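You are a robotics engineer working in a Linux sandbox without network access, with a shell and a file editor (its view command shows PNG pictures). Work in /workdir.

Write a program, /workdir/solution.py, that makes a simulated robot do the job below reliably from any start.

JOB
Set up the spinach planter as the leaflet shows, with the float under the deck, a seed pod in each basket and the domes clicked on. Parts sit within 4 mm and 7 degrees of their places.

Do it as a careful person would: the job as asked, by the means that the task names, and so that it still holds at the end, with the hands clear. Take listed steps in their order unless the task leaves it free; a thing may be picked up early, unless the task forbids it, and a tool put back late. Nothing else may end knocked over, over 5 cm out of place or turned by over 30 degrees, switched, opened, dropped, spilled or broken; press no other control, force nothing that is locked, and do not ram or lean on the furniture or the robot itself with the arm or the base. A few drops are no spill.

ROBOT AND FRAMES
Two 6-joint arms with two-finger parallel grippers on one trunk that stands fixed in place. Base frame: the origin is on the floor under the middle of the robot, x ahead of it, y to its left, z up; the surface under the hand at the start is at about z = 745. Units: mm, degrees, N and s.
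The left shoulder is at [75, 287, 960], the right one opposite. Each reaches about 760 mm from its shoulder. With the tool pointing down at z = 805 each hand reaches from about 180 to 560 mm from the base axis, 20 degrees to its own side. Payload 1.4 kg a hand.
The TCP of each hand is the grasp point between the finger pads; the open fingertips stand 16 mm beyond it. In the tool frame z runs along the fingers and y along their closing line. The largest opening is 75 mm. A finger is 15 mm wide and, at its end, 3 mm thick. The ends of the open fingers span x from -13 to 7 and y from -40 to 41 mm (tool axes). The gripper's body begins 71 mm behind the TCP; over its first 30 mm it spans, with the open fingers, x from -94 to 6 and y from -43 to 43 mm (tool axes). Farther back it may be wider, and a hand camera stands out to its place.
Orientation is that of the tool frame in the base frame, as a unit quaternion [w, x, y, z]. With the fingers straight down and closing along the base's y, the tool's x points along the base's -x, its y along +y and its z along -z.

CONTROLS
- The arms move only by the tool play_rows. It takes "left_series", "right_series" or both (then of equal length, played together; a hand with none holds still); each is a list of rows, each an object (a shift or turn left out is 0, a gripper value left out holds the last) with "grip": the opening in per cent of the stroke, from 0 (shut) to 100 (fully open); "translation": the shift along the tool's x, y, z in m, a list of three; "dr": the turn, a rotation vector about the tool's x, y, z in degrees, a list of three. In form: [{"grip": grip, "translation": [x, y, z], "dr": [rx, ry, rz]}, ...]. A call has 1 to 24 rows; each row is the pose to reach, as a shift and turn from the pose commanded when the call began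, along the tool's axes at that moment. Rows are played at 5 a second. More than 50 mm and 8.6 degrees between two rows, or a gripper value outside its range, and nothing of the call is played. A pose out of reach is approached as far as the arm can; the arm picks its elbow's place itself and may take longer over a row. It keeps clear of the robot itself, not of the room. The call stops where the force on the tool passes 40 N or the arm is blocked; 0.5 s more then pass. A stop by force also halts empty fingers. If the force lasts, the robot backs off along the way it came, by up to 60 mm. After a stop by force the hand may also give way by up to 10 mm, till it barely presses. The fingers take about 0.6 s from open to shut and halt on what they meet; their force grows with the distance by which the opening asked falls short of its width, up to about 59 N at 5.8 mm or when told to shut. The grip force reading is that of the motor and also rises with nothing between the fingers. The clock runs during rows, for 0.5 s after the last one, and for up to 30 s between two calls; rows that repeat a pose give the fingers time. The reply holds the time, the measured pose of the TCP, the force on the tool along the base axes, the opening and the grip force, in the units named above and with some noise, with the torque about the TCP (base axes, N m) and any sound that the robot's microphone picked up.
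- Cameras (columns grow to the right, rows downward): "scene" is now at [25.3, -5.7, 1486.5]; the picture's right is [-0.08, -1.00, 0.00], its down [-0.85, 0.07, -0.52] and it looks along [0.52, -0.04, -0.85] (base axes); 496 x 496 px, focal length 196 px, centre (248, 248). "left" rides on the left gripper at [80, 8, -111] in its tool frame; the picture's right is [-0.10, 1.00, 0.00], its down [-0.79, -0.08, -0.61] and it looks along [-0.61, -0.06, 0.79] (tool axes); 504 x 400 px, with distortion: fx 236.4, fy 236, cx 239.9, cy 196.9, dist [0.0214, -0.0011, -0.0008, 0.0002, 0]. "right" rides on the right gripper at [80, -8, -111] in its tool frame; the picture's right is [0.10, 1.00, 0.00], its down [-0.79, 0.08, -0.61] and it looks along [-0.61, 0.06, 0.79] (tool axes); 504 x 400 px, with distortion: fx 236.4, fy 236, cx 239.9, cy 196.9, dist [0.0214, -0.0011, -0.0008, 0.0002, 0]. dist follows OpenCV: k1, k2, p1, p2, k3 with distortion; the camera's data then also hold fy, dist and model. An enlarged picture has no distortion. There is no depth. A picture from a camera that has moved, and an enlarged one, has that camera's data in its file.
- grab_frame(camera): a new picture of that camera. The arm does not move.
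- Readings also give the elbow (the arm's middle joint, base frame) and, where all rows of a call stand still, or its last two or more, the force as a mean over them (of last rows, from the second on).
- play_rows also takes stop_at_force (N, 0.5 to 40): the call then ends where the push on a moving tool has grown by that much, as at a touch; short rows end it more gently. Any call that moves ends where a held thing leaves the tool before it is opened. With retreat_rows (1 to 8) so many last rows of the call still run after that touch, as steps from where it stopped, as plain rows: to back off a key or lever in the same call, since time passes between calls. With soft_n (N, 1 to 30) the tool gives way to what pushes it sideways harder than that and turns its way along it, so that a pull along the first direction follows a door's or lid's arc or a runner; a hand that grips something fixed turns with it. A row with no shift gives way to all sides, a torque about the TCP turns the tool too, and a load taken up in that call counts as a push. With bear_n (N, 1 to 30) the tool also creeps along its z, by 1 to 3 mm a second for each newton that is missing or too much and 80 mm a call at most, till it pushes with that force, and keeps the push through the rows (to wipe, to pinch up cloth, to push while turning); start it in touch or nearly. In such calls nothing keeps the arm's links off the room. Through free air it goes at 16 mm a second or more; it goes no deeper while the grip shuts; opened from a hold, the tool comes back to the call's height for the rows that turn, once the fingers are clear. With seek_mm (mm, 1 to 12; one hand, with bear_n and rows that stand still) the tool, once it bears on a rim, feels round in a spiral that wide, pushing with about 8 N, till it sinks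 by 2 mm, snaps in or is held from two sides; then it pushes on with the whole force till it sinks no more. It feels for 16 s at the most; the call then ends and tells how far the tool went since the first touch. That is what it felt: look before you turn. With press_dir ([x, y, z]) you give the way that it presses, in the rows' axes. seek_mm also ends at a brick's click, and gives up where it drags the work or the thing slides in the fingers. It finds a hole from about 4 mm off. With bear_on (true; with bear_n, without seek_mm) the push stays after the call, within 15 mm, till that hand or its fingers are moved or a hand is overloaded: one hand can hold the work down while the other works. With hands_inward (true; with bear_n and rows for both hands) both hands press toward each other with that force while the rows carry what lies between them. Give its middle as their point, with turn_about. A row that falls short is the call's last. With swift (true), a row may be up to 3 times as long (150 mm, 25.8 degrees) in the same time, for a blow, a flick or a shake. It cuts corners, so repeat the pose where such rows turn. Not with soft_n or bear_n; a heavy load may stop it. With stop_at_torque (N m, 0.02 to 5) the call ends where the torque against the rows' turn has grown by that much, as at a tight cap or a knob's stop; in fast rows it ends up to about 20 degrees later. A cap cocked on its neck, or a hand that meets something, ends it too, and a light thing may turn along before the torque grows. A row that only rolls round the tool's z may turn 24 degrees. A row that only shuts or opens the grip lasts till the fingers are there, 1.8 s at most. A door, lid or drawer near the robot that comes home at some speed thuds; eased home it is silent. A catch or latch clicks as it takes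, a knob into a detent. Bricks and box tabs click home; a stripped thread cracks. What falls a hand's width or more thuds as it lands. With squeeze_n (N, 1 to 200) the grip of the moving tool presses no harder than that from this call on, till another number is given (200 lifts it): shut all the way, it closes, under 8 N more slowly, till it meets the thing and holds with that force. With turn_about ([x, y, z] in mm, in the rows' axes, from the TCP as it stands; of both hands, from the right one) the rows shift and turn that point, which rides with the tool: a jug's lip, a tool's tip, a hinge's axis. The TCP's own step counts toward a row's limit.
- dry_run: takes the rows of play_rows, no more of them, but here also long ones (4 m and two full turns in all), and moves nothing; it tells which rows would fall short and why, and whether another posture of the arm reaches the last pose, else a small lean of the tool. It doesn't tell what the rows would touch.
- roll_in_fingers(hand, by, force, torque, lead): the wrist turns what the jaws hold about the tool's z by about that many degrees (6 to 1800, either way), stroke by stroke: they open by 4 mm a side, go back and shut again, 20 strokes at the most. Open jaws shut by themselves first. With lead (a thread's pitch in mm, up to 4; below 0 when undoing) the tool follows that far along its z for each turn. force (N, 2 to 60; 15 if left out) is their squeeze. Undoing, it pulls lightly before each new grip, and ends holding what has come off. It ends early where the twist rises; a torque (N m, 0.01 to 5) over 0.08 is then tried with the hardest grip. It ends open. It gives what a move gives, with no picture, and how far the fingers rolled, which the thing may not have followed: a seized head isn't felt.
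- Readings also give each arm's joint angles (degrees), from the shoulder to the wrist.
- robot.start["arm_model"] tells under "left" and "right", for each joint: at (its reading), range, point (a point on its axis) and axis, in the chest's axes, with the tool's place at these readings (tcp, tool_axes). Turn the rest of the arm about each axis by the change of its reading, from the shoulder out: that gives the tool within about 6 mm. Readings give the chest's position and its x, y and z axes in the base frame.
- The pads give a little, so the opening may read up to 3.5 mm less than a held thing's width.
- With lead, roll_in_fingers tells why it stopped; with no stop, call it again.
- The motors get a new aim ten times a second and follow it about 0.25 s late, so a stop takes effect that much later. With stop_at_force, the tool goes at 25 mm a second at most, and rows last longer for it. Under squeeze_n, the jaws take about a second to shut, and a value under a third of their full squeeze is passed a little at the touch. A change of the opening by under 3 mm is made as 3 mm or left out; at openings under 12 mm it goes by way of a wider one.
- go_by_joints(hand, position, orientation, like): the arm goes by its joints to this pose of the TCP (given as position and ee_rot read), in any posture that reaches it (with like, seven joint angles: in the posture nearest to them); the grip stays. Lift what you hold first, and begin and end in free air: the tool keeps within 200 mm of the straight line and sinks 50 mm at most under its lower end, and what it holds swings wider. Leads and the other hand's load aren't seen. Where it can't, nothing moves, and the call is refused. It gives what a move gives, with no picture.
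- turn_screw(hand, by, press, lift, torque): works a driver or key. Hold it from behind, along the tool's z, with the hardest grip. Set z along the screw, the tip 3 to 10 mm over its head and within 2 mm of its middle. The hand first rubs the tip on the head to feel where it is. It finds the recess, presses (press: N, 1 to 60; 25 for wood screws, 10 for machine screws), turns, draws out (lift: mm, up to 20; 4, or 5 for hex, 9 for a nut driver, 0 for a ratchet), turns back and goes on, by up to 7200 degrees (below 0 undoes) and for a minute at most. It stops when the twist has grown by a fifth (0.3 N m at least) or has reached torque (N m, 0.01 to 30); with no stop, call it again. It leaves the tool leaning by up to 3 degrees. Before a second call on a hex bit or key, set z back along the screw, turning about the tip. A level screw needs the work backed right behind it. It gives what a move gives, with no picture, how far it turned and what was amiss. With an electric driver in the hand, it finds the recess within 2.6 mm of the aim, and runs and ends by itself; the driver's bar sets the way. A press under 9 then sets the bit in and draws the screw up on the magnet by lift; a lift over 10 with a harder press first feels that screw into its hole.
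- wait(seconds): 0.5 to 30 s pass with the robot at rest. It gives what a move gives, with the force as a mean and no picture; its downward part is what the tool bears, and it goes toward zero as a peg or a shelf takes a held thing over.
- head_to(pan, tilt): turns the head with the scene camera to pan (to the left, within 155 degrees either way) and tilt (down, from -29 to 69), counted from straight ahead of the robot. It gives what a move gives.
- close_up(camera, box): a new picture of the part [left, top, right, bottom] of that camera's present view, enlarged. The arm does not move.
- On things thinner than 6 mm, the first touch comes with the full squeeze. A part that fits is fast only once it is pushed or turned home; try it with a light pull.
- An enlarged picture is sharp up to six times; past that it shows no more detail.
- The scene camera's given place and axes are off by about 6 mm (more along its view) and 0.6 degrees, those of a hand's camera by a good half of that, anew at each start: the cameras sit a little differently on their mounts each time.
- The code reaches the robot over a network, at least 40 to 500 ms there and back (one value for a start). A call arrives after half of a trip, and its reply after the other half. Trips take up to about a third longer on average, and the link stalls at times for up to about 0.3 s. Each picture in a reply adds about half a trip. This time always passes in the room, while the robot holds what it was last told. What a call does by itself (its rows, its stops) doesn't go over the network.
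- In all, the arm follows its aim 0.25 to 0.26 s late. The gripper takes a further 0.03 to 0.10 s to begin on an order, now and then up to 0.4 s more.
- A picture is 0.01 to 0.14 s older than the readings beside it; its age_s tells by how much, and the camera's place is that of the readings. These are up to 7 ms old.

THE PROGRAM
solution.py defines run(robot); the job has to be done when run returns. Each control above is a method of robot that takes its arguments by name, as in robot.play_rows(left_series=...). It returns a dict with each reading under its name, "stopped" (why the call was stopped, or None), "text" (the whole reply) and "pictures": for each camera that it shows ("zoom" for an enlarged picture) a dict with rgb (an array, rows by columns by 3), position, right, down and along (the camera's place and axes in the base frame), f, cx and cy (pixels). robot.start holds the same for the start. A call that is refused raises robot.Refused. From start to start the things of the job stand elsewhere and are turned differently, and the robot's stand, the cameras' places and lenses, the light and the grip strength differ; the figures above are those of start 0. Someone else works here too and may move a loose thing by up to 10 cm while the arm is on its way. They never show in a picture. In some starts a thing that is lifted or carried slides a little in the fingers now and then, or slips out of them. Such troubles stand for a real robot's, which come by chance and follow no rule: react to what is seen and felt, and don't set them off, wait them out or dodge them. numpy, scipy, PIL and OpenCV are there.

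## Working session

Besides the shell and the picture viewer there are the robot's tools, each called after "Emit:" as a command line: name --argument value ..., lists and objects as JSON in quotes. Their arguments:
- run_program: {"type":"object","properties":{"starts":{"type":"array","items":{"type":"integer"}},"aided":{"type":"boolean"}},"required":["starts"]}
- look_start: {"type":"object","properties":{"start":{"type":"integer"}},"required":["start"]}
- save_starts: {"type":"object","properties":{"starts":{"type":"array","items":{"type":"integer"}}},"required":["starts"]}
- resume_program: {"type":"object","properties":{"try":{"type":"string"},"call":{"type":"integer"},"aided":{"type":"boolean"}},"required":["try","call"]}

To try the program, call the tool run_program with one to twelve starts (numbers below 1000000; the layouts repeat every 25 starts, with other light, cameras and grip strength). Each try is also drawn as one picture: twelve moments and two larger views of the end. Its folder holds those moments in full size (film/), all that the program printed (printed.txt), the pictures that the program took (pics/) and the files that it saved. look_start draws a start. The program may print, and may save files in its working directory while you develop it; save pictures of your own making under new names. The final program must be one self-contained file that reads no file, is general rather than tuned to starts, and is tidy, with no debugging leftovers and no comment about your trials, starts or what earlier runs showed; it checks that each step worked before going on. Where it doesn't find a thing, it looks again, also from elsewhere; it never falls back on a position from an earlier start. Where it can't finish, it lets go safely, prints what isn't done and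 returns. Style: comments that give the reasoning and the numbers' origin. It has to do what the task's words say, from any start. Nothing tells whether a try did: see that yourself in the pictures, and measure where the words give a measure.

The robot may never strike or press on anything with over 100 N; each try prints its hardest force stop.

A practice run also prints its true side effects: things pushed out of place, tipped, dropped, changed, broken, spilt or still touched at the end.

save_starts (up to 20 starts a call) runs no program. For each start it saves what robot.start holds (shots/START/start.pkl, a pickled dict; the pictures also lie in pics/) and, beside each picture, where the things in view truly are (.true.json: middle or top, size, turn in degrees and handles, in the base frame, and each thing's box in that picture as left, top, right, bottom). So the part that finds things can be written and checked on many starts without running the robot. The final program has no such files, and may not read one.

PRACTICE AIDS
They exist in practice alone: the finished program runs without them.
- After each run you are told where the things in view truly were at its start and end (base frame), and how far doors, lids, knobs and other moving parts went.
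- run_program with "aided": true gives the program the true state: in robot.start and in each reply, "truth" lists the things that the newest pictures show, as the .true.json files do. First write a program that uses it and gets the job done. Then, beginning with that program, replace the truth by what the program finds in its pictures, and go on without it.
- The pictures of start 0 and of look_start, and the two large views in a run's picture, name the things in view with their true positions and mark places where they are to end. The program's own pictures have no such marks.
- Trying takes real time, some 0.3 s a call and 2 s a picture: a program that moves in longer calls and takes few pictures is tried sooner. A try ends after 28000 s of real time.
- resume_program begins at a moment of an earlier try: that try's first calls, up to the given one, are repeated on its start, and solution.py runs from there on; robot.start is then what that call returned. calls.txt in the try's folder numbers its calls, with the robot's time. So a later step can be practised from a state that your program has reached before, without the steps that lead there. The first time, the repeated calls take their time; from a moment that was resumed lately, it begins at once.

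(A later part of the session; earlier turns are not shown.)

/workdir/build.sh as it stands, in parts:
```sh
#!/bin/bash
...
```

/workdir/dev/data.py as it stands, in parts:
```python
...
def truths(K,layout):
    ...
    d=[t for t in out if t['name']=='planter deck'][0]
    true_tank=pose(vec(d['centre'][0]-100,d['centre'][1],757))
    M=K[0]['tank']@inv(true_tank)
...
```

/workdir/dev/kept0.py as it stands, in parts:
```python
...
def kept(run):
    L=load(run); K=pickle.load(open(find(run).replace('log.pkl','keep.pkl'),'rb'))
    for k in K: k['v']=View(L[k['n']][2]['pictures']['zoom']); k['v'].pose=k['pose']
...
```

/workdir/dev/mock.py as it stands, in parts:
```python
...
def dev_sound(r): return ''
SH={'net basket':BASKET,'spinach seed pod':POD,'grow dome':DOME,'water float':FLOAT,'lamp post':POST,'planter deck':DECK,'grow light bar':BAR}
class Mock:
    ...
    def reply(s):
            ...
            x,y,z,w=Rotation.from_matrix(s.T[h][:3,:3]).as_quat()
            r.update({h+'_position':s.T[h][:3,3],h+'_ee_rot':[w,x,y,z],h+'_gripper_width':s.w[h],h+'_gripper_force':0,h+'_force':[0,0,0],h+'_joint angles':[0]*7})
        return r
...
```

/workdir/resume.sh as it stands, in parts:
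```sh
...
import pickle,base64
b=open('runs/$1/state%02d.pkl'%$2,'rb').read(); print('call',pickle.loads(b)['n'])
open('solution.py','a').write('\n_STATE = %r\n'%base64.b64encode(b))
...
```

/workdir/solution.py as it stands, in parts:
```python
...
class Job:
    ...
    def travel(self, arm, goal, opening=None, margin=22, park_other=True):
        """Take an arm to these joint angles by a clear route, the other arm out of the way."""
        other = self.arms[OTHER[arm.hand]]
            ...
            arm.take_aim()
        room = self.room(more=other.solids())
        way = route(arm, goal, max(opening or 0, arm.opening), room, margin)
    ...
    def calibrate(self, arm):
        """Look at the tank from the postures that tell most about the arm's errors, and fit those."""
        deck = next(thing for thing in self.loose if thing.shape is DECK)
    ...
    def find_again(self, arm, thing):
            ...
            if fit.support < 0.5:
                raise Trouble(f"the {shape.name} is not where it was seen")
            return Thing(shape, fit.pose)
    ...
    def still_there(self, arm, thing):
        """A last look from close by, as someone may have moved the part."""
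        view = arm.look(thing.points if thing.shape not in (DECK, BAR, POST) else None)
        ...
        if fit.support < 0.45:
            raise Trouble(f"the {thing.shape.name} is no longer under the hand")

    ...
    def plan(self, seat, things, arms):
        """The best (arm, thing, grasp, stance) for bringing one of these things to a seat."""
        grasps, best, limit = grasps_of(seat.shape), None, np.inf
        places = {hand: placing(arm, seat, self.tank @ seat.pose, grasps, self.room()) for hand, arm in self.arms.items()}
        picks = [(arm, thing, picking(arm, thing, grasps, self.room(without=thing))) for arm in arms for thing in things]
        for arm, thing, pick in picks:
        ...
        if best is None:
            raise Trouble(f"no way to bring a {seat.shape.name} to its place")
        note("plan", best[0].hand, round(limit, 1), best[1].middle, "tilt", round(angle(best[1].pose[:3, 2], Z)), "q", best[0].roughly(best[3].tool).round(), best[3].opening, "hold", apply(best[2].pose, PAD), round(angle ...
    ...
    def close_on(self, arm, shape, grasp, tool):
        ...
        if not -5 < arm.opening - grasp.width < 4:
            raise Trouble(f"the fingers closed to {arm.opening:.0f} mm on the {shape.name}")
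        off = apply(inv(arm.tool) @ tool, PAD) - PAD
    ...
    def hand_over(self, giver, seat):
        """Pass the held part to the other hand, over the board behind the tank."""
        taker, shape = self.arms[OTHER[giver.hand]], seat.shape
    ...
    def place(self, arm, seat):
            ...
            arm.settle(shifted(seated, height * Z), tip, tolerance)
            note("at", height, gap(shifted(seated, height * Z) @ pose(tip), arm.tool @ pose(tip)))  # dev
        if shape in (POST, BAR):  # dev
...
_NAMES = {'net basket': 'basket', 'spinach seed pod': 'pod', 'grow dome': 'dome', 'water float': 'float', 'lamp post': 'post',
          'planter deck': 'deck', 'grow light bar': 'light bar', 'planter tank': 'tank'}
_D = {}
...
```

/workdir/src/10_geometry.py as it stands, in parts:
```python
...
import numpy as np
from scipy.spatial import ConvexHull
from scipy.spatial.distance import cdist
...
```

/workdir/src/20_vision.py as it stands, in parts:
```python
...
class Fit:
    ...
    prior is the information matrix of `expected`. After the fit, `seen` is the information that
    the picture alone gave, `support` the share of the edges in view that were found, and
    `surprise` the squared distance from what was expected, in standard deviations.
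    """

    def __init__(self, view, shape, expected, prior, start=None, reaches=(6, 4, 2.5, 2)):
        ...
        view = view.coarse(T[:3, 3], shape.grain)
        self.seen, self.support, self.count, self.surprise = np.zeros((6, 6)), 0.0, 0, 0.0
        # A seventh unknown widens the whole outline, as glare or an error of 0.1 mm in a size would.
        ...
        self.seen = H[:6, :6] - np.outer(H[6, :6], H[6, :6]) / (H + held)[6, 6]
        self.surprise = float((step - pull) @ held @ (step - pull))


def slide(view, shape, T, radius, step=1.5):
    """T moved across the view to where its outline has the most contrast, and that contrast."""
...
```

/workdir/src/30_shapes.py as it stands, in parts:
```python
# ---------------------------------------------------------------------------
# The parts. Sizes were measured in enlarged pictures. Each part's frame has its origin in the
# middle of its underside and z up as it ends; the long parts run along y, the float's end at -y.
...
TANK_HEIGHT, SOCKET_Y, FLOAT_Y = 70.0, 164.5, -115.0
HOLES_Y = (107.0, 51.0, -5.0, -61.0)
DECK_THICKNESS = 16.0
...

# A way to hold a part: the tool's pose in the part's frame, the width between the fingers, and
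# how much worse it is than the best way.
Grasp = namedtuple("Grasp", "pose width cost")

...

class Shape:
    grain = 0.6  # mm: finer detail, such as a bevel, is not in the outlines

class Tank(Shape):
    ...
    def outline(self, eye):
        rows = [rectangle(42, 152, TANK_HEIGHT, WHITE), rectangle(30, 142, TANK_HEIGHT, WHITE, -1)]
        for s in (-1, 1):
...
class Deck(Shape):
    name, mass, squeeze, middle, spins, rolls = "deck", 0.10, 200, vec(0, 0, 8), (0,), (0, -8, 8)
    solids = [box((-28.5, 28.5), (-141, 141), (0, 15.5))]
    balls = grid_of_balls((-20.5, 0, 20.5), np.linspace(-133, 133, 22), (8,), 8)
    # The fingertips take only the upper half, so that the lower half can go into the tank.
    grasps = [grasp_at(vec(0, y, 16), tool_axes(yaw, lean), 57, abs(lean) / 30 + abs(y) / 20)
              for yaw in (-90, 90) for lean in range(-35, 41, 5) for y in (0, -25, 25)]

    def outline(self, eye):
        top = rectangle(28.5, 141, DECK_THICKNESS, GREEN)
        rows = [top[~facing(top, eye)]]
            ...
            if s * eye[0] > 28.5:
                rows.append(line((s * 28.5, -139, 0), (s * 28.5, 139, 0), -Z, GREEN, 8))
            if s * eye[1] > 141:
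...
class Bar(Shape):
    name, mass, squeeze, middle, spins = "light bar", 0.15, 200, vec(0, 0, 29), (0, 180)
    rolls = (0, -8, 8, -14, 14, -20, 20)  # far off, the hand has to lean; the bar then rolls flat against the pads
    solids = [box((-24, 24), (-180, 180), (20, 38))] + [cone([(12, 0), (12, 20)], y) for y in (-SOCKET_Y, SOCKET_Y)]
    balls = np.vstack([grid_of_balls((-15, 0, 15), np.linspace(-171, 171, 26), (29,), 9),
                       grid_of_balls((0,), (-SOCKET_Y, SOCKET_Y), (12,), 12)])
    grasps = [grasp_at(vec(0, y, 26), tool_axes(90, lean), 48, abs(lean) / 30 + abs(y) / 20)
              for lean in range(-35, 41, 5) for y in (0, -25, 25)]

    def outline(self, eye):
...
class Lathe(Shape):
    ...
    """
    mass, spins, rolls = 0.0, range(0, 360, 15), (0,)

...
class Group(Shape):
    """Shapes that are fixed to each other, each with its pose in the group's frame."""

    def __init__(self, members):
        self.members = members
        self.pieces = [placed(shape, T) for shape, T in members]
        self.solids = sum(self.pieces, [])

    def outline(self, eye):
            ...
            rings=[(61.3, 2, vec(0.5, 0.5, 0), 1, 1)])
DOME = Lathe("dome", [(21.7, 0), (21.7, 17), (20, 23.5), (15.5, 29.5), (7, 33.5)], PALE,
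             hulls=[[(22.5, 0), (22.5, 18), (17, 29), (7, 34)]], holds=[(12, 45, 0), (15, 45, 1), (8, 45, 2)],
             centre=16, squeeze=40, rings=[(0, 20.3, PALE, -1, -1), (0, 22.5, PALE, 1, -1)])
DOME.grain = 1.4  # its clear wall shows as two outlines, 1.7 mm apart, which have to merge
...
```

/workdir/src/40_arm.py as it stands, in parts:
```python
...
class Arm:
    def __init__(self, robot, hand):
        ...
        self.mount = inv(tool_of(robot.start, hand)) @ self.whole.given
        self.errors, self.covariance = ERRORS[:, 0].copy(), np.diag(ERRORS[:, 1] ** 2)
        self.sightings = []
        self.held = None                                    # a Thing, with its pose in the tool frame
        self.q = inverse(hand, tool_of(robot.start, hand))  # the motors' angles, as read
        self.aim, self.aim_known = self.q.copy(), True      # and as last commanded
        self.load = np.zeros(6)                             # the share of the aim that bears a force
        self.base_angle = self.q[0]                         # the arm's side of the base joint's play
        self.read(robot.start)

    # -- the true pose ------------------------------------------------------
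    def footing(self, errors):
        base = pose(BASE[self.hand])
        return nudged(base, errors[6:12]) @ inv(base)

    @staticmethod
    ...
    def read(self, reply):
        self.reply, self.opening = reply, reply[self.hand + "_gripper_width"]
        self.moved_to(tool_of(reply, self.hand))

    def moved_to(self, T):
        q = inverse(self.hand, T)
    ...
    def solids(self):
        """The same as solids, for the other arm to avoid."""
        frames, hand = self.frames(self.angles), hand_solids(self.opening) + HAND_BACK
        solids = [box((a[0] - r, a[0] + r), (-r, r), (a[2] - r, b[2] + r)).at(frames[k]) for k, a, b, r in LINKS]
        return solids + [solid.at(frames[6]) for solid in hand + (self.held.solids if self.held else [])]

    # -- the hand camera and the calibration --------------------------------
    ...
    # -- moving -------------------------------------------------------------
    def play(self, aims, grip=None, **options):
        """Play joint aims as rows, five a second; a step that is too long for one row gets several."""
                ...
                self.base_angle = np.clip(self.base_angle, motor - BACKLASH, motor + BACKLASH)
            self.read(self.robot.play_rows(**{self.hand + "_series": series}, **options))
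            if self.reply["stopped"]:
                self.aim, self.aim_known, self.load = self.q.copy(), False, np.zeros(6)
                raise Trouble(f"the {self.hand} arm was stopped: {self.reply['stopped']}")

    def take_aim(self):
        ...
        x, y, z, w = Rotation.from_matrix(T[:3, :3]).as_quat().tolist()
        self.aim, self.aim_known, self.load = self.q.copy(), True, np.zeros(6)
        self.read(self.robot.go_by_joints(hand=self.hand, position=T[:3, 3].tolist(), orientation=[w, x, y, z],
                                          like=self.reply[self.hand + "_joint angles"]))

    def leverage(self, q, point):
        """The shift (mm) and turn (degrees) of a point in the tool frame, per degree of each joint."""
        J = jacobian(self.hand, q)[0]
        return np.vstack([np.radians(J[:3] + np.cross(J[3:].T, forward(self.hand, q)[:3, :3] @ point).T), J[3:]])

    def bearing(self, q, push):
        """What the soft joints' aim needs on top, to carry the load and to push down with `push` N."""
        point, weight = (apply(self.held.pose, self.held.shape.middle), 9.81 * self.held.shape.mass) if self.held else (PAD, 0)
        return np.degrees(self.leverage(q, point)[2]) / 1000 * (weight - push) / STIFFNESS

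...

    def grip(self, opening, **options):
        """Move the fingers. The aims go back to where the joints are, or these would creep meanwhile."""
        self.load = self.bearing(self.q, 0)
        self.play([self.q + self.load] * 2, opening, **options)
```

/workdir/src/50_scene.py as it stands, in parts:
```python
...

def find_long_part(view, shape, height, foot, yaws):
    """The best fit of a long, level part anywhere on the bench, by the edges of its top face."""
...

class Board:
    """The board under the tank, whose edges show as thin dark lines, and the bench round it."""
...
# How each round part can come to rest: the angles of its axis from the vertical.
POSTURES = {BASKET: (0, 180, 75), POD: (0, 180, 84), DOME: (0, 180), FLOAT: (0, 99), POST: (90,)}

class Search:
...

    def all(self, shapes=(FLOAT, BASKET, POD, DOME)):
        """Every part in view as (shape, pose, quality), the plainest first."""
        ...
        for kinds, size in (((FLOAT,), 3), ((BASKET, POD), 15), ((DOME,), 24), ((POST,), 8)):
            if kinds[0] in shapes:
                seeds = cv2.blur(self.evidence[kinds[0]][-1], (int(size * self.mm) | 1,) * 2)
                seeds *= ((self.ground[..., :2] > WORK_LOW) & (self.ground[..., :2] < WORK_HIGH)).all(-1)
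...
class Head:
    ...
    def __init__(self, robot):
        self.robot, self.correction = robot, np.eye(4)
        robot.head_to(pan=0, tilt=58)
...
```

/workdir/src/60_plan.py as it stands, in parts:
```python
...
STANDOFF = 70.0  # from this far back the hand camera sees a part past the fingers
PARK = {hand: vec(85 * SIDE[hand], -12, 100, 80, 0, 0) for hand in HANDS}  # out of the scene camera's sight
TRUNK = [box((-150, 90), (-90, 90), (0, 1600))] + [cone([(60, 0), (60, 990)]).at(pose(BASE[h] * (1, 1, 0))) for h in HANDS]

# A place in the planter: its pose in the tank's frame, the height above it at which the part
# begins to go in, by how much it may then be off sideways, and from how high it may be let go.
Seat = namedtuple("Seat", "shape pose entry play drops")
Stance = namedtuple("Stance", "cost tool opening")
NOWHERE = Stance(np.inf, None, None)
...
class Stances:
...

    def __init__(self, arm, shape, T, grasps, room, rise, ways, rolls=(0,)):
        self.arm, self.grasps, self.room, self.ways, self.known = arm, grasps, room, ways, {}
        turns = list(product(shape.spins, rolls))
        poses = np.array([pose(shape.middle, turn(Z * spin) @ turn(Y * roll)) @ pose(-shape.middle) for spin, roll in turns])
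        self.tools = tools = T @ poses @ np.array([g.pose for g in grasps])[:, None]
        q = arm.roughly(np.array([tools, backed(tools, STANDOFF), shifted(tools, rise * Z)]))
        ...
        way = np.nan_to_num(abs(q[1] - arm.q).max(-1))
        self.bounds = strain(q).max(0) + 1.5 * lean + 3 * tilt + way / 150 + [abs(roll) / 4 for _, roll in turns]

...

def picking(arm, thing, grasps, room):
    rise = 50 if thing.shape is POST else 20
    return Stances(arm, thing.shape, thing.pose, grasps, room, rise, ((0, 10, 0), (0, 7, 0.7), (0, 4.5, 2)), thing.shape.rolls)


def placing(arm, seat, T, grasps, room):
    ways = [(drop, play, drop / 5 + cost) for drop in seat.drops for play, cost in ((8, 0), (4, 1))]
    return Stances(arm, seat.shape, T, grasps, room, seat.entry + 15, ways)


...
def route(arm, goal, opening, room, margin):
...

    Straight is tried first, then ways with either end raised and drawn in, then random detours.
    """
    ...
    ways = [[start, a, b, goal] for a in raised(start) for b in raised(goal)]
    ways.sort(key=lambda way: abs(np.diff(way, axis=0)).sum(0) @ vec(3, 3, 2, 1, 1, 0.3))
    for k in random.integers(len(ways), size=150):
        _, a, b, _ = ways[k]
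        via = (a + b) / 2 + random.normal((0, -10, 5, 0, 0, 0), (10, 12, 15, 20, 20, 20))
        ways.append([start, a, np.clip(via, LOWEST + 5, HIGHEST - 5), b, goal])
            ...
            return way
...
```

```bash
cd /workdir && cp -r src /tmp/src_013 && python3 - <<'P'
import re
def sub(f, a, b, n=1):
    s=open(f).read(); assert s.count(a)>=1,(f,a); open(f,'w').write(s.replace(a,b) if n==0 else s.replace(a,b,n))
f='src/10_geometry.py'
sub(f,"from scipy.spatial import ConvexHull","from scipy.linalg import eigh\nfrom scipy.spatial import ConvexHull")
f='src/20_vision.py'
sub(f,'''    the picture alone gave, `support` the share of the edges in view that were found, and
    `surprise` the squared distance from what was expected, in standard deviations.
''','''    the picture alone gave, `support` the share of the edges in view that were found, `weakest`
    that share for the worst direction (a long part that was moved lengthwise keeps its long
    edges), and `surprise` the squared distance from what was expected, in standard deviations.
''')
sub(f,"self.seen, self.support, self.count, self.surprise = np.zeros((6, 6)), 0.0, 0, 0.0",
"self.prior, self.seen = prior, np.zeros((6, 6))\n        self.count = self.support = self.weakest = self.surprise = 0")
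sub(f,"""        self.surprise = float((step - pull) @ held @ (step - pull))
""","""        self.surprise = float((step - pull) @ held @ (step - pull))
        some, every = (J.T @ (J * w[:, None]) + held for w in (good * trace.weights, trace.weights))
        self.weakest = min(float(eigh(some, every, eigvals_only=True)[0]), self.support)
""")
f='src/30_shapes.py'
sub(f,"HOLES_Y = (107.0, 51.0, -5.0, -61.0)","HOLES_Y = (107.5, 51.3, -5.0, -61.3)")
sub(f,"rectangle(30, 142, TANK_HEIGHT, WHITE, -1)","rectangle(30, 142.4, TANK_HEIGHT, WHITE, -1)")
sub(f,'''class Shape:
    grain''','''def long_grasps(height, width, thickness):
    """Grasps across the middle of a long part. Far off, the hand has to roll about the part's length
    to reach it; the part then stays level, held by two opposite edges."""
    return [grasp_at(vec(0, y, height), turn(Y * roll) @ tool_axes(yaw, lean),
                     width * np.cos(np.radians(roll)) + thickness * abs(np.sin(np.radians(roll))),
                     abs(lean) / 30 + abs(y) / 20 + abs(roll) / 4)
            for yaw in (-90, 90) for lean in range(-35, 41, 5) for y in (0, -25, 25) for roll in (0, -8, -14, -20, 8)]


class Shape:
    grain''')
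sub(f,'''    name, mass, squeeze, middle, spins, rolls = "deck", 0.10, 200, vec(0, 0, 8), (0,), (0, -8, 8)
''','''    name, mass, squeeze, middle, spins = "deck", 0.10, 200, vec(0, 0, 8), (0,)
    height, ends = DECK_THICKNESS, np.array([141 * Y, -141 * Y])
''')
sub(f,'''    # The fingertips take only the upper half, so that the lower half can go into the tank.
    grasps = [grasp_at(vec(0, y, 16), tool_axes(yaw, lean), 57, abs(lean) / 30 + abs(y) / 20)
              for yaw in (-90, 90) for lean in range(-35, 41, 5) for y in (0, -25, 25)]
''','''    grasps = long_grasps(16, 57, 12)  # the fingertips take the upper half, as the lower goes into the tank
''')
sub(f,"top = rectangle(28.5, 141, DECK_THICKNESS, GREEN)","top = rectangle(28.7, 141, DECK_THICKNESS, GREEN)")
sub(f,"line((s * 28.5, -139, 0), (s * 28.5, 139, 0)","line((s * 28.7, -139, 0), (s * 28.7, 139, 0)")
sub(f,'''vec(0, 0, 29), (0, 180)
    rolls = (0, -8, 8, -14, 14, -20, 20)  # far off, the hand has to lean; the bar then rolls flat against the pads
''','''vec(0, 0, 29), (0,)
    height, ends = 38.0, np.array([SOCKET_Y * Y, -SOCKET_Y * Y])
''')
sub(f,'''    grasps = [grasp_at(vec(0, y, 26), tool_axes(90, lean), 48, abs(lean) / 30 + abs(y) / 20)
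              for lean in range(-35, 41, 5) for y in (0, -25, 25)]
''','''    grasps = long_grasps(26, 48, 15)
''')
sub(f,"    mass, spins, rolls = 0.0, range(0, 360, 15), (0,)","    mass, spins, ends = 0.0, range(0, 360, 15), np.zeros((1, 3))")
sub(f,'''    """Shapes that are fixed to each other, each with its pose in the group's frame."""

    def __init__(self, members):
        self.members = members
        self.pieces = [placed(shape, T) for shape, T in members]
        self.solids = sum(self.pieces, [])
''','''    """Shapes that are fixed to each other, each with its pose in the group's frame, and solids that hide them."""

    def __init__(self, members, hiding=()):
        self.members = members
        self.pieces = [placed(shape, T) for shape, T in members] + [list(hiding)]
''')
sub(f,'''[(21.7, 0), (21.7, 17), (20, 23.5), (15.5, 29.5), (7, 33.5)], PALE,
             hulls=[[(22.5, 0), (22.5, 18), (17, 29), (7, 34)]], holds=[(12, 45, 0), (15, 45, 1), (8, 45, 2)],
             centre=16, squeeze=40,''','''[(20.3, 0), (21.2, 17), (21, 23.5), (18.3, 29.5), (7, 33.5)], PALE,
             hulls=[[(22, 0), (22, 23), (18.3, 29.5), (7, 34)]], holds=[(17, 44, 0), (13, 44, 1), (9, 44, 2)],
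             centre=16, squeeze=15,''')
f='src/40_arm.py'
sub(f,'''        self.held = None                                    # a Thing, with its pose in the tool frame
''','''        self.held, self.held_doubt = None, None             # a Thing and its covariance, in the tool frame
        self.clicks = 0                                     # how many were heard while this arm moved
''')
sub(f,'''        self.moved_to(tool_of(reply, self.hand))

''','''        self.clicks += any(word in str(reply.get("heard")) for word in ("snap", "click"))
        self.moved_to(tool_of(reply, self.hand))

''')
sub(f,'''            self.read(self.robot.play_rows(**{self.hand + "_series": series}, **options))
            if self.reply["stopped"]:
                self.aim, self.aim_known, self.load = self.q.copy(), False, np.zeros(6)
                raise Trouble(f"the {self.hand} arm was stopped: {self.reply['stopped']}")
''','''            self.send(series)

    def send(self, series, **options):
        try:
            self.read(self.robot.play_rows(**{self.hand + "_series": series}, **options))
            stopped = self.reply["stopped"]
        except self.robot.Refused as refusal:
            stopped = str(refusal)
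        if self.held and self.opening < min(g.width for g in self.held.shape.grasps) / 2 or "left the tool" in str(stopped):
            self.held, stopped = None, "the part slipped out of the fingers"
        if stopped:
            self.aim, self.aim_known, self.load = self.q.copy(), False, np.zeros(6)
            raise Trouble(f"{self.hand} arm: {stopped}")
''')
sub(f,"def play(self, aims, grip=None, **options):","def play(self, aims, grip=None):")
sub(f,'''        self.aim, self.aim_known, self.load = self.q.copy(), True, np.zeros(6)
        self.read(self.robot.go_by_joints(hand=self.hand, position=T[:3, 3].tolist(), orientation=[w, x, y, z],
                                          like=self.reply[self.hand + "_joint angles"]))
''','''        self.aim, self.aim_known, self.load = self.q.copy(), True, np.zeros(6)
        try:
            self.read(self.robot.go_by_joints(hand=self.hand, position=T[:3, 3].tolist(), orientation=[w, x, y, z],
                                              like=self.reply[self.hand + "_joint angles"]))
        except self.robot.Refused:
            self.aim_known = False
''')
s=open(f).read(); i=s.index("    def grip(self")
s=s[:i]+'''    def grip(self, opening, **options):
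        """Move the fingers. The aims first go back to where the joints are, or these would creep meanwhile."""
        self.load = self.bearing(self.q, 0)
        self.play([self.q + self.load])
        for _ in range(3):
            self.send([{"grip": float(np.clip(opening / 0.75, 0, 100))}], **options)
            force = self.reply[self.hand + "_gripper_force"]
            note("fingers", opening, self.opening, force)  # dev
            if abs(self.opening - opening) < 2 or force > 0.5 * min(options.get("squeeze_n", 40), 40):
                return
'''
open(f,'w').write(s)

f='src/60_plan.py'
sub(f,'''# A place in the planter: its pose in the tank's frame, the height above it at which the part
# begins to go in, by how much it may then be off sideways, and from how high it may be let go.
Seat = namedtuple("Seat", "shape pose entry play drops")
''','''# A place in the planter: its pose in the tank's frame, the poses above it at which the part is
# lined up on its way in, by how much it may be off sideways there, and from how high it may be let go.
Seat = namedtuple("Seat", "shape pose gates play drops")
''')
sub(f,"rise, ways, rolls=(0,)):","rise, ways):")
sub(f,'''        turns = list(product(shape.spins, rolls))
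        poses = np.array([pose(shape.middle, turn(Z * spin) @ turn(Y * roll)) @ pose(-shape.middle) for spin, roll in turns])
''','''        poses = np.array([pose(R=turn(Z * spin)) for spin in shape.spins])
''')
sub(f," + way / 150 + [abs(roll) / 4 for _, roll in turns]"," + way / 150")
sub(f,'''def picking(arm, thing, grasps, room):
    rise = 50 if thing.shape is POST else 20
    return Stances(arm, thing.shape, thing.pose, grasps, room, rise, ((0, 10, 0), (0, 7, 0.7), (0, 4.5, 2)), thing.shape.rolls)


def placing(arm, seat, T, grasps, room):
    ways = [(drop, play, drop / 5 + cost) for drop in seat.drops for play, cost in ((8, 0), (4, 1))]
    return Stances(arm, seat.shape, T, grasps, room, seat.entry + 15, ways)
''','''def rise_of(thing, room):
    """How far a part has to be lifted to come clear of all that is round it."""
    balls = balls_at(thing.pose, thing.shape.balls)
    return next((up for up in (20, 35, 50, 65) if room.gaps(balls + (0, 0, up, 0)).min() > 8), 80)


def picking(arm, thing, grasps, room):
    ways = (0, 10, 0), (0, 7, 0.7), (0, 4.5, 2)
    return Stances(arm, thing.shape, thing.pose, grasps, room, rise_of(thing, room), ways)


def placing(arm, seat, tank, grasps, room):
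    ways = [(drop, play, drop / 5 + cost) for drop in seat.drops for play, cost in ((8, 0), (4, 1))]
    return Stances(arm, seat.shape, tank @ seat.pose, grasps, room, seat.gates[0][2, 3] - seat.pose[2, 3] + HOVER, ways)
''')
sub(f,"PARK = {","HOVER = 12.0     # how far above its first gate a part comes in\nPARK = {")
sub(f,'''    ways.sort(key=lambda way: abs(np.diff(way, axis=0)).sum(0) @ vec(3, 3, 2, 1, 1, 0.3))
    for k in random.integers(len(ways), size=150):
        _, a, b, _ = ways[k]
        via = (a + b) / 2 + random.normal((0, -10, 5, 0, 0, 0), (10, 12, 15, 20, 20, 20))
        ways.append([start, a, np.clip(via, LOWEST + 5, HIGHEST - 5), b, goal])
    for share, way in product((1, 0.5), ways):
''','''    for k in random.integers(len(ways), size=150):
        _, a, b, _ = ways[k]
        via = (a + b) / 2 + random.normal((0, -10, 5, 0, 0, 0), (10, 12, 15, 20, 20, 20))
        ways.append([start, a, np.clip(via, LOWEST + 5, HIGHEST - 5), b, goal])
    lengths = [abs(np.diff(way, axis=0)).sum(0) @ vec(3, 3, 2, 1, 1, 0.3) + 100 * len(way) for way in ways]
    choices = [(length + extra, share, way) for length, way in zip(lengths, ways)
               for share, extra in ((1, 0), (0.6, 150), (0.25, 2000))]
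    for _, share, way in sorted(choices, key=lambda choice: choice[0]):
''')
sub(f,"    Straight is tried first, then ways with either end raised and drawn in, then random detours.",
"    The ways are straight, have either end raised and drawn in, or make a random detour; the shortest is\n    tried first. Less clearance counts as extra length.")

f='src/50_scene.py'
s=open(f).read(); i=s.index("def find_long_part"); j=s.index("class Board:")
s=s[:i]+'''def find_long_part(view, shape, height, feet, yaws):
    """The best fit of a long, level part anywhere on the bench, by the edges of its face at `height`.

    feet lists the levels on which it may stand.
    """
    mm, found = 2.0, []
    rows = shape.outline(vec(0, 0, 2000))
    rows = rows[abs(rows[:, 2] - height) < 6]
    plain = copy(view)
    plain.smooth = np.where(view.silhouette(view.blockers)[..., None], np.median(view.smooth, (0, 1)), view.smooth)
    for foot in feet:
        image, layers = logs(top_view(plain, pose((foot + height) * Z), WORK_LOW, WORK_HIGH, mm)), []
        for tone in np.unique(rows[:, 9:12], axis=0):
            layer = cv2.GaussianBlur(image @ tone.astype(np.float32), (0, 0), 1.0)
            layers.append((rows[(rows[:, 9:12] == tone).all(1)], np.tanh(np.maximum(layer - np.median(layer), 0) / 0.6)))
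        for yaw in yaws:
            R, score = turn(Z * yaw), 0
            half = (abs(rows[:, :3] @ R.T).max(0)[:2] / mm).astype(int) + 4
            for some, layer in layers:
                mask = np.zeros(2 * half + 1, np.float32)
                for side in (-1, 1):
                    at = np.round((some[:, :3] - side * 3.2 * some[:, 6:9]) @ R.T / mm).astype(int)[:, :2] + half
                    np.add.at(mask, tuple(at.T), side / len(rows))
                score = score + cv2.matchTemplate(layer.astype(np.float32), mask, cv2.TM_CCORR)
            best = np.unravel_index(score.argmax(), score.shape)
            found.append((score.max(), pose(np.r_[WORK_LOW + (best + half) * mm, foot], R)))
    found.sort(key=lambda f: -f[0])
    fits = [Fit(view, shape, T, spread((20, 20, 8), (tilt, tilt, 4)), reaches=(8, 6, 4, 2.5, 2))
            for _, T in found[:3] for tilt in (0.6, 8)]
    return max(fits, key=lambda f: f.count * (1 + f.weakest))


def find_holder(view, tank):
    """The best fit of the holder with its posts, anywhere on the board."""
    kit, found = Group([(HOLDER, np.eye(4))] + [(POST, T) for T in HOLDER.holes]), []
    shifts = np.array([(x, y, 0) for x in range(-200, 200, 3) for y in range(-51, 51, 3)], float)
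    for y in range(-400, 401, 100):
        T = tank @ pose((90, y, 0))
        score = scan(view, kit, T, shifts)
        found.append(Fit(view, kit, shifted(T, shifts[score.argmax()]), spread((5, 5, 1), (0.3, 0.3, 2))))
    return max(found, key=lambda f: f.count)


'''+s[j:]
s=s.replace("FLOAT: (0, 99), POST: (90,)}","FLOAT: (0, 99), POST: (0, 90)}")
s=s.replace("    def all(self, shapes=(FLOAT, BASKET, POD, DOME)):","    def all(self, shapes):")
s=s.replace("            if kinds[0] in shapes:\n","            if set(kinds) & set(shapes):\n")
open(f,'w').write(s)
P
cat > src/55_stock.py <<'P'


class Scene:
    """What stands where: the tank with what is fitted in it, and the parts that wait."""

    def __init__(self, robot):
        self.head = head = Head(robot)
        self.wanted = [FLOAT, DECK] + 4 * [BASKET, POD, DOME] + 2 * [POST] + [BAR]
        self.fitted = []  # the parts in the planter, with poses in the tank's frame
        self.loose = []   # the parts that wait
        fit = find_long_part(head.look(corners((250, -380, BOARD_Z), (650, 330, 830))), TANK, TANK_HEIGHT, [BOARD_Z], range(-12, 13, 3))
        if fit.support < 0.6:
            fit = find_long_part(head.look(None), TANK, TANK_HEIGHT, [BOARD_Z], range(-45, 46, 3))
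        view = head.look(apply(fit.pose, corners((-50, -185, 0), (240, 185, 70))))
        fit = Fit(view, TANK, fit.pose, spread((20, 20, 8), (0.6, 0.6, 4)))
        if fit.support < 0.6:
            raise Trouble("the tank is not in sight")
        self.tank = level(fit.pose, BOARD_Z)
        head.anchor(fit.pose, self.tank)
        view.pose = head.correction @ view.given
        self.last_seen = {}
        for shape, foot in ((DECK, BOARD_Z + 10), (BAR, BOARD_Z)):  # the deck comes on two 10 mm blocks
            view.blockers = self.assembly()
            self.last_seen[shape] = level(find_long_part(view, shape, shape.height, [foot], range(-9, 10, 3)).pose, foot)
        dev_frame(self)  # dev
        views = self.wide_views()
        self.board, self.clutter = Board(views, self.tank), []
        self.holder = Thing(HOLDER, level(find_holder(views[2], self.tank).pose, BOARD_Z))
        self.list_long_parts(view, views[2])
        for wide in views:
            self.clutter += Search(wide, self.board, self.solids() + self.clutter).clutter()
        self.list_round_parts(views)

    def assembly(self):
        return placed(TANK, self.tank) + [solid.at(self.tank) for thing in self.fitted for solid in thing.solids]

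    def solids(self, without=()):
        return self.assembly() + [solid for thing in self.loose + [self.holder] if thing not in without for solid in thing.solids]

    def room(self, without=(), more=()):
        return Room(self.board.solids + TRUNK + self.clutter + self.solids(without) + list(more))

    def wide_views(self):
        return [self.head.look(corners((180, low, BENCH_Z), (720, low + 560, 800))) for low in (180, -280, -740)]

    def tank_view(self, more=np.zeros((0, 3))):
        tall = any(thing.shape is POST for thing in self.fitted) or DOME not in self.wanted
        return self.head.look(np.vstack([apply(self.tank, corners((-50, -185, 0), (50, 185, 250 if tall else 120))), more]))

    # -- the long parts ------------------------------------------------------
    def trace_up(self, view, shape, height, T, feet):
        """The pose of a long part that stood at T: there still, or wherever it has got to; None if not in sight."""
        fit = Fit(view, shape, T, spread((3, 3, 0.2), (0.05, 0.05, 1)))
        note("trace", height, round(fit.support, 2), round(fit.weakest, 2), fit.count, gap(T, fit.pose))  # dev
        if fit.weakest > 0.55:
            return fit.pose
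        wide = self.head.look(np.vstack([T[:3, 3], self.tank[:3, 3]])[:, None] + corners((-170, -300, 0), (170, 300, 60)))
        wide.blockers = view.blockers
        T = find_long_part(wide, shape, height, feet, heading(T[:3, 0]) + np.arange(-36, 37, 3)).pose
        close = self.head.look(apply(T, corners((-50, -190, 0), (50, 190, height))), 8)
        close.blockers = view.blockers
        flat = [level(T, z) for z in (BENCH_Z, BOARD_Z, BOARD_Z + 10) if abs(z - T[2, 3]) < 8]
        fits = [Fit(close, shape, start, spread((5, 5, 0.2), (0.05, 0.05, 2)), reaches=(8, 6, 4, 2.5, 2)) for start in flat]
        free = Fit(close, shape, T, spread(8, (3, 8, 3)), reaches=(8, 6, 4, 2.5, 2))
        fit = max(fits + [free], key=lambda f: f.weakest - 0.1 * (f is free))
        keep("moved", close, TANK if isinstance(shape, Group) else shape, fit.pose)  # dev
        note("MOVED", height, [round(f.weakest, 2) for f in fits + [free]], round(fit.support, 2), fit.pose[:3, 3], rotvec(fit.pose))  # dev
        return fit.pose if fit.support > 0.6 else None

    def find_tank(self, view):
        """Bring the tank's pose up to date, as it is loose; returns how far it has moved."""
        members = [(TANK, np.eye(4))] + [(thing.shape, thing.pose) for thing in self.fitted if thing.shape is DECK]
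        group = Group(members, [solid for thing in self.fitted if thing.shape is not DECK for solid in thing.solids])
        T = self.trace_up(view, group, TANK_HEIGHT, self.tank, [BOARD_Z])
        if T is None:
            raise Trouble("the tank is not in sight")
        moved = float(np.linalg.norm(apply(T, BAR.ends) - apply(self.tank, BAR.ends), axis=1).max())
        # A view that an arm partly hides is good to about half a millimetre only.
        if moved > 1 or not view.blockers:
            self.tank = level(T, BOARD_Z) if abs(T[2, 3] - BOARD_Z) < 3 and T[2, 2] > 0.9998 else T
        return moved

    def list_long_parts(self, view, side_view):
        self.loose = []
        for shape in (DECK, BAR):
            if shape in self.wanted:
                view.blockers = [solid for thing in self.loose for solid in thing.solids]
                T = self.trace_up(view, shape, shape.height, self.last_seen[shape], [BOARD_Z + 5, BOARD_Z + TANK_HEIGHT])
                if T is not None:
                    self.last_seen[shape] = T
                    self.loose.append(Thing(shape, T))
        for hole in HOLDER.holes if POST in self.wanted else ():
            side_view.blockers = self.solids()
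            fit = Fit(side_view, POST, self.holder.pose @ hole, spread((1, 1, 0.2), (1, 1, 1)), reaches=(4, 3, 2))
            note("hole", round(fit.support, 2), fit.count)  # dev
            if fit.support > 0.65:
                self.loose.append(Thing(POST, self.holder.pose @ hole))

    # -- the round parts -----------------------------------------------------
    def sought(self):
        """The kinds of round part that may lie about."""
        missing = self.wanted.count(POST) > sum(thing.shape is POST for thing in self.loose)
        return [shape for shape in (FLOAT, BASKET, POD, DOME) if shape in self.wanted] + [POST] * missing

    def search(self, view):
        """The round parts that a view shows on the wood, each with its quality."""
        tall = [thing for thing in self.loose if thing.shape in (DECK, BAR, POST)]
        view.blockers = self.solids(without=[thing for thing in self.loose if thing not in tall])
        found = Search(view, self.board, view.blockers + self.clutter).all(self.sought())
        return [(Thing(shape, T), quality) for shape, T, quality in found]

    def list_round_parts(self, views):
        for thing, quality in sorted(sum((self.search(view) for view in views), []), key=lambda f: -f[1]):
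            if quality > 0.63 and all(norm(thing.middle - other.middle) > 22 for other in self.loose):
                self.loose.append(thing)
                note("survey", round(quality, 2), off_truth(thing.shape, thing.pose))  # dev

    def merge(self, thing):
        """Take in a part as a hand camera saw it, in place of what was listed there."""
        self.loose = [other for other in self.loose if norm(thing.middle - other.middle) > 22] + [thing]

    # -- checking ------------------------------------------------------------
    def seated(self, view, seat):
        """The part as it sits in its seat, in the tank's frame; None if the picture does not show it there."""
        shape, T = seat.shape, self.tank @ seat.pose
        view.blockers = [s.at(self.tank) for s in TANK.walls] + self.assembly()[len(TANK.solids):]
        fit = Fit(view, shape, T, spread((2, 2, 0.5), (1, 1, 1)), reaches=(5, 3, 2, 2))
        free = Fit(view, shape, fit.pose, spread(5, 5), reaches=(8, 5, 3, 2, 2))
        keep("seated", view, shape, fit.pose)  # dev
        note("seated", shape.name, round(fit.support, 2), round(fit.weakest, 2), fit.count, round(fit.surprise, 1), gap(T, fit.pose), "free", round(free.support, 2), gap(T, free.pose), "TRUE", in_tank(shape, fit.pose))  # dev
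        if not dev_seated(shape, T):  # dev
            return None  # dev
        return Thing(shape, inv(self.tank) @ fit.pose if shape in (FLOAT, DECK, POST) else seat.pose)

    def survey(self, seat=None):
        """Look everything over, the arms being out of sight; tells whether the seat has got its part."""
        waiting = [apply(self.last_seen[shape], shape.balls[:, :3]) for shape in (DECK, BAR) if shape in self.wanted]
        view = self.tank_view()
        self.find_tank(view)
        thing = seat and self.seated(view, seat)
        if thing:
            self.fitted.append(thing)
            self.wanted.remove(thing.shape)
        if self.wanted:
            views = self.wide_views()
            self.list_long_parts(views[1], views[2])
            self.list_round_parts(views)
        return bool(thing)
P
cat > src/70_job.py <<'P'


# ---------------------------------------------------------------------------
# The job
# ---------------------------------------------------------------------------
# Where the parts' undersides end, above the tank's.
FLOOR_Z, LEDGE_Z, BASKET_Z, POD_Z, DOME_Z, POST_Z, BAR_Z = 4.0, 62.0, 38.0, 42.0, 87.0, 20.0, 200.0
ATTEMPTS = 10
# After a part has caught on a rim it is aimed anew, then off to each side in turn, in shares of its play.
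DITHER = 0.8 * np.array([(0, 0, 0), (0, 0, 0), (1, 0, 0), (-1, 0, 0), (0, 1, 0), (0, -1, 0)])


class Caught(Trouble):
    """A part did not go down into its seat."""


class Job:
    def __init__(self, robot):
        self.arms = {hand: Arm(robot, hand) for hand in HANDS}
        self.robot, self.scene = robot, None
        self.origin = None  # the pose from which the last part was taken
        self.letdowns = []  # the spots at which picking has failed

    # -- getting about ------------------------------------------------------
    def travel(self, arm, goal, opening=None, margin=22, park_other=True):
        """Take an arm to these joint angles by a clear route, the other arm out of the way."""
        other = self.arms[OTHER[arm.hand]]
        if park_other:
            self.park(other)
        if not arm.aim_known:
            arm.take_aim()
        way = route(arm, goal, max(opening or 0, arm.opening), self.scene.room(more=other.solids()), margin)
        note("route", arm.hand, len(way), [forward(arm.hand, q)[:3, 3].round() for q in way[1:]]) if arm.held else 0  # dev
        arm.follow(arm.paced(way, 30 if arm.held else 40), opening)

    def park(self, arm):
        if abs(arm.q - PARK[arm.hand]).max() > 3:
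            self.travel(arm, PARK[arm.hand], margin=35, park_other=False)

    def take_stock(self, seat=None):
        for arm in self.arms.values():
            self.park(arm)
        return self.scene.survey(seat)

    # -- getting to know the scene and the arms -----------------------------
    def prepare(self):
        for arm in self.arms.values():
            arm.follow(arm.paced([arm.q, PARK[arm.hand]], 40))
        self.scene = Scene(self.robot)
        for arm in self.arms.values():
            for _ in range(3):
                if self.calibrate(arm):
                    break
            else:
                raise Trouble(f"the {arm.hand} hand's camera does not show the tank")

    def calibrate(self, arm):
        """Look at the tank from the postures that tell most about the arm's errors, and fit those."""
        scene, tank = self.scene, self.scene.tank
        decks = [thing for thing in scene.loose if thing.shape is DECK]
        target = Group([(TANK, np.eye(4))] + [(DECK, inv(tank) @ deck.pose) for deck in decks])
        middle, room, postures = apply(tank, (40, 0, 50)), scene.room(), []
        arm.forget()
        for roll, side, lean, distance in product((-100, -50, 0, 50, 100), (-30, 0, 30), (-40, -20, 0, 20), (260, 340)):
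            R = turn(Z * heading(middle - BASE[arm.hand])) @ turn(vec(side, lean, 0)) @ tool_axes(roll)
            q = inverse(arm.hand, pose(middle - R @ (arm.mount[:3, 3] + distance * unit(vec(-0.25, 0, 1))), R))
            if slack(q) > 3 and room.gaps(arm.balls(q, 75)).min() > 45:
                postures.append((q, arm.sensitivity(q, arm.camera(q), tank)[0] / vec(0.6, 0.6, 0.6, 0.15, 0.15, 0.15)[:, None]))
        for _ in range(min(11, len(postures))):
            gains = [np.linalg.slogdet(np.eye(6) + J @ arm.covariance @ J.T)[1] - 0.004 * abs(q - arm.q).max() for q, J in postures]
            self.travel(arm, postures.pop(int(np.argmax(gains)))[0], 75, margin=45)
            view, starts = arm.look(), [tank]
            if len(arm.sightings) < 3:
                rolled = [pose(view.eye, turn(view.pose[:3, 2] * roll)) @ shifted(tank, -view.eye) for roll in range(-8, 9, 2)]
                starts = [T for T, _ in sorted((slide(view, target, T, 40, 2) for T in rolled), key=lambda s: -s[1])[:3]]
            prior = np.linalg.inv(4 * arm.doubt(view.angles, tank))
            fit = max((Fit(view, target, tank, prior, T, (8, 6, 4, 2.5, 2, 2)) for T in starts), key=lambda f: f.count)
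            note("calib", arm.hand, fit.count, round(fit.support, 2), round(fit.weakest, 2), gap(tank, fit.pose))  # dev
            if fit.support > 0.7:
                arm.learn(view, fit, tank)
            if len(arm.sightings) == 7:
                break
        # All this is void if someone has moved the tank or the deck meanwhile.
        self.take_stock()
        moves = [gap(tank, scene.tank)] + [gap(deck.pose, scene.last_seen[DECK]) for deck in decks]
        note(arm.errors, moves)  # dev
        return len(arm.sightings) >= 5 and all(norm(move[:3]) < 1.5 for move in moves)

    # -- looking ------------------------------------------------------------
    def find_again(self, arm, thing):
        """The part as the hand camera shows it now; its neighbours are listed anew as well."""
        scene, shape = self.scene, thing.shape
        if shape in (DECK, BAR, POST):
            view = arm.look()
            view.blockers = scene.solids(without=[thing])
            prior = spread((8, 8, 1.5), (0.5, 1, 2)) if shape is not POST else spread((1.5, 1.5, 1), (2, 2, 1))
            fit = Fit(view, shape, thing.pose, prior, reaches=(8, 6, 4, 2.5, 2))
            found = [(Thing(shape, fit.pose), fit.support + 0.1)] * (fit.weakest > 0.35)
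            note("again", shape.name, round(fit.support, 2), round(fit.weakest, 2), fit.count, gap(thing.pose, fit.pose))  # dev
        else:
            view = arm.look(thing.middle + corners((-60, -60, 0), (60, 60, 1)), 0)
            found = scene.search(view)
        same = [t for t, quality in found if t.shape is shape and norm(t.middle - thing.middle) < 25 and quality > 0.55]
        keep("again", view, shape, same[0].pose if same else thing.pose, arm)  # dev
        note("again", [(round(q, 2), off_truth(t.shape, t.pose)) for t, q in found])  # dev
        if not same:
            raise Trouble(f"the {shape.name} is not where it was seen")
        scene.loose.remove(thing)
        for neighbour in [t for t, quality in found if quality > 0.8] + same[:1]:
            scene.merge(neighbour)
        return same[0]

    def still_there(self, arm, thing):
        """A last look from close by, as someone may have moved the part."""
        view = arm.look(thing.points if thing.shape not in (DECK, BAR, POST) else None)
        view.blockers = self.scene.solids(without=[thing])
        fit = Fit(view, thing.shape, thing.pose, spread(1.5, 1.5 if thing.shape is not POST else 0.5), reaches=(8, 5, 3, 2))
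        keep("close", view, thing.shape, fit.pose, arm)  # dev
        note("close", round(fit.support, 2), round(fit.weakest, 2), fit.count, round(fit.surprise, 1), gap(thing.pose, fit.pose), off_truth(thing.shape, fit.pose))  # dev
        if fit.support < 0.45:
            raise Trouble(f"the {thing.shape.name} is no longer under the hand")

    def see_held(self, arm, view, error):
        """Refit the held part's pose in the fingers; `error` is how well the view knows the tool, in mm.

        Mostly the part is where it was gripped, and the picture adds little. It is taken to have
        slid or swung only if its edges fit clearly better so.
        """
        shape, tool = arm.held.shape, arm.tool
        expected, axes = tool @ arm.held.pose, np.kron(np.eye(2), tool[:3, :3])
        still = axes @ arm.held_doubt @ axes.T + np.linalg.inv(spread(error, error / 5))
        slid = still + np.linalg.inv(spread_about(tool @ pose(PAD), expected, (5, 1, 5), (3, 8, 3)))
        fit = Fit(view, shape, expected, np.linalg.inv(still), reaches=(5, 3, 2, 2))
        other = Fit(view, shape, expected, np.linalg.inv(slid), reaches=(14, 10, 6, 4, 2.5, 2))
        note("held", round(fit.support, 2), round(fit.weakest, 2), fit.count, round(fit.surprise, 1), gap(expected, fit.pose), "slid", round(other.support, 2), round(other.weakest, 2), gap(expected, other.pose), off_truth(shape, fit.pose))  # dev
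        if other.support > fit.support + 0.1 or other.weakest > fit.weakest + 0.25 or fit.surprise > 25:
            fit = other
        keep("held", view, shape, fit.pose, arm)  # dev
        if fit.support > 0.5:
            seen = fit.seen @ np.linalg.inv(np.eye(6) + UNMODELLED @ fit.seen)
            arm.held, arm.held_doubt = Thing(shape, inv(tool) @ fit.pose), axes.T @ np.linalg.inv(fit.prior + seen) @ axes

    def glance_at_held(self, arm):
        """By the hand's own camera. Only the edges that show against the wood are trusted."""
        view = arm.look(apply(arm.tool, arm.held.points))
        view.fingers += self.scene.solids() if arm.held.shape not in (DECK, BAR) else []
        self.see_held(arm, view, 0.3)

    def oversee(self, arm):
        """By the scene camera: how far the tank has been moved, and where a long part is beside it."""
        held = placed(arm.held.shape, arm.tool @ arm.held.pose) if arm.held else []
        view = self.scene.tank_view(np.vstack([solid.points for solid in held] + [arm.tool[:3, 3]]))
        view.blockers = arm.solids() + held
        moved = self.scene.find_tank(view)
        if arm.held and arm.held.shape in (DECK, BAR, POST):
            view.blockers, view.fingers = self.scene.assembly()[len(TANK.solids):] + [s.at(self.scene.tank) for s in TANK.walls], arm.solids()
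            self.see_held(arm, view, 0.7)
        return moved

    # -- picking ------------------------------------------------------------
    def plan(self, seat, things, gently=True):
        """The best (arm, thing, grasp, stance) for bringing one of these things to a seat.

        If there is none, the fingers may push the small parts beside it out of their way.
        """
        scene, grasps, best, limit = self.scene, grasps_of(seat.shape), None, np.inf
        small = [] if gently else [thing for thing in scene.loose if thing.shape in (BASKET, POD, DOME)]
        places = {hand: placing(arm, seat, scene.tank, grasps, scene.room()) for hand, arm in self.arms.items()}
        picks = [(arm, thing, picking(arm, thing, grasps, scene.room(without=small + [thing])))
                 for arm in self.arms.values() for thing in things]
        for arm, thing, pick in picks:
            limit, i = best_grasp(pick, places[arm.hand], limit)
            if i is not None:
                best = arm, thing, grasps[i], pick.best(i)
        # A part that lies the wrong way up for both hands is passed from one to the other.
        for arm, thing, pick in picks if isinstance(seat.shape, Lathe) and limit > 14 else ():
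            own = np.array([g.cost for g in grasps]) / 2 + 8
            order = [i for i in np.argsort(own + pick.bounds.min(1))[:30] if own[i] + pick.best(i).cost < limit]
            for i in sorted(order, key=lambda i: own[i] + pick.best(i).cost)[:4]:
                for cost, _ in second_grasps(grasps[i], places[OTHER[arm.hand]])[:1]:
                    if own[i] + pick.best(i).cost + cost < limit:
                        limit, best = own[i] + pick.best(i).cost + cost, (arm, thing, grasps[i], pick.best(i))
        if best is None and gently:
            return self.plan(seat, things, False)
        if best is None:
            raise Trouble(f"no way to bring a {seat.shape.name} to its place")
        note("plan", best[0].hand, round(limit, 1), best[1].middle, "tilt", round(angle(best[1].pose[:3, 2], Z)), "q", best[0].roughly(best[3].tool).round(), best[3].opening, "hold", apply(best[2].pose, PAD), round(angle(best[2].pose[:3, 2], -Z)))  # dev
        return best

    def candidates(self, shape):
        """The parts of one kind that have let the hand down least often."""
        things = [thing for thing in self.scene.loose if thing.shape is shape]
        counts = [sum(norm(spot - thing.middle) < 15 for spot in self.letdowns) for thing in things]
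        if not things or min(counts) >= 3:
            self.sweep(shape)
            things = [thing for thing in self.scene.loose if thing.shape is shape]
            counts = [sum(norm(spot - thing.middle) < 15 for spot in self.letdowns) for thing in things]
        if not things:
            raise Trouble(f"no {shape.name} is in sight")
        return [thing for thing, count in zip(things, counts) if count == min(counts)]

    def sweep(self, shape):
        """Look for a part with the hand cameras, from all over the bench."""
        scene, known = self.scene, [thing.middle for thing in self.scene.loose]
        for arm in self.arms.values() if isinstance(shape, Lathe) else ():
            for x, y in ((280, 470), (430, 470), (430, 250), (280, 250), (280, 30), (430, 30)):
                at = vec(x, y * SIDE[arm.hand], 950)
                q = arm.roughly(pose(at, tool_axes(heading(at - BASE[arm.hand]), 5)))
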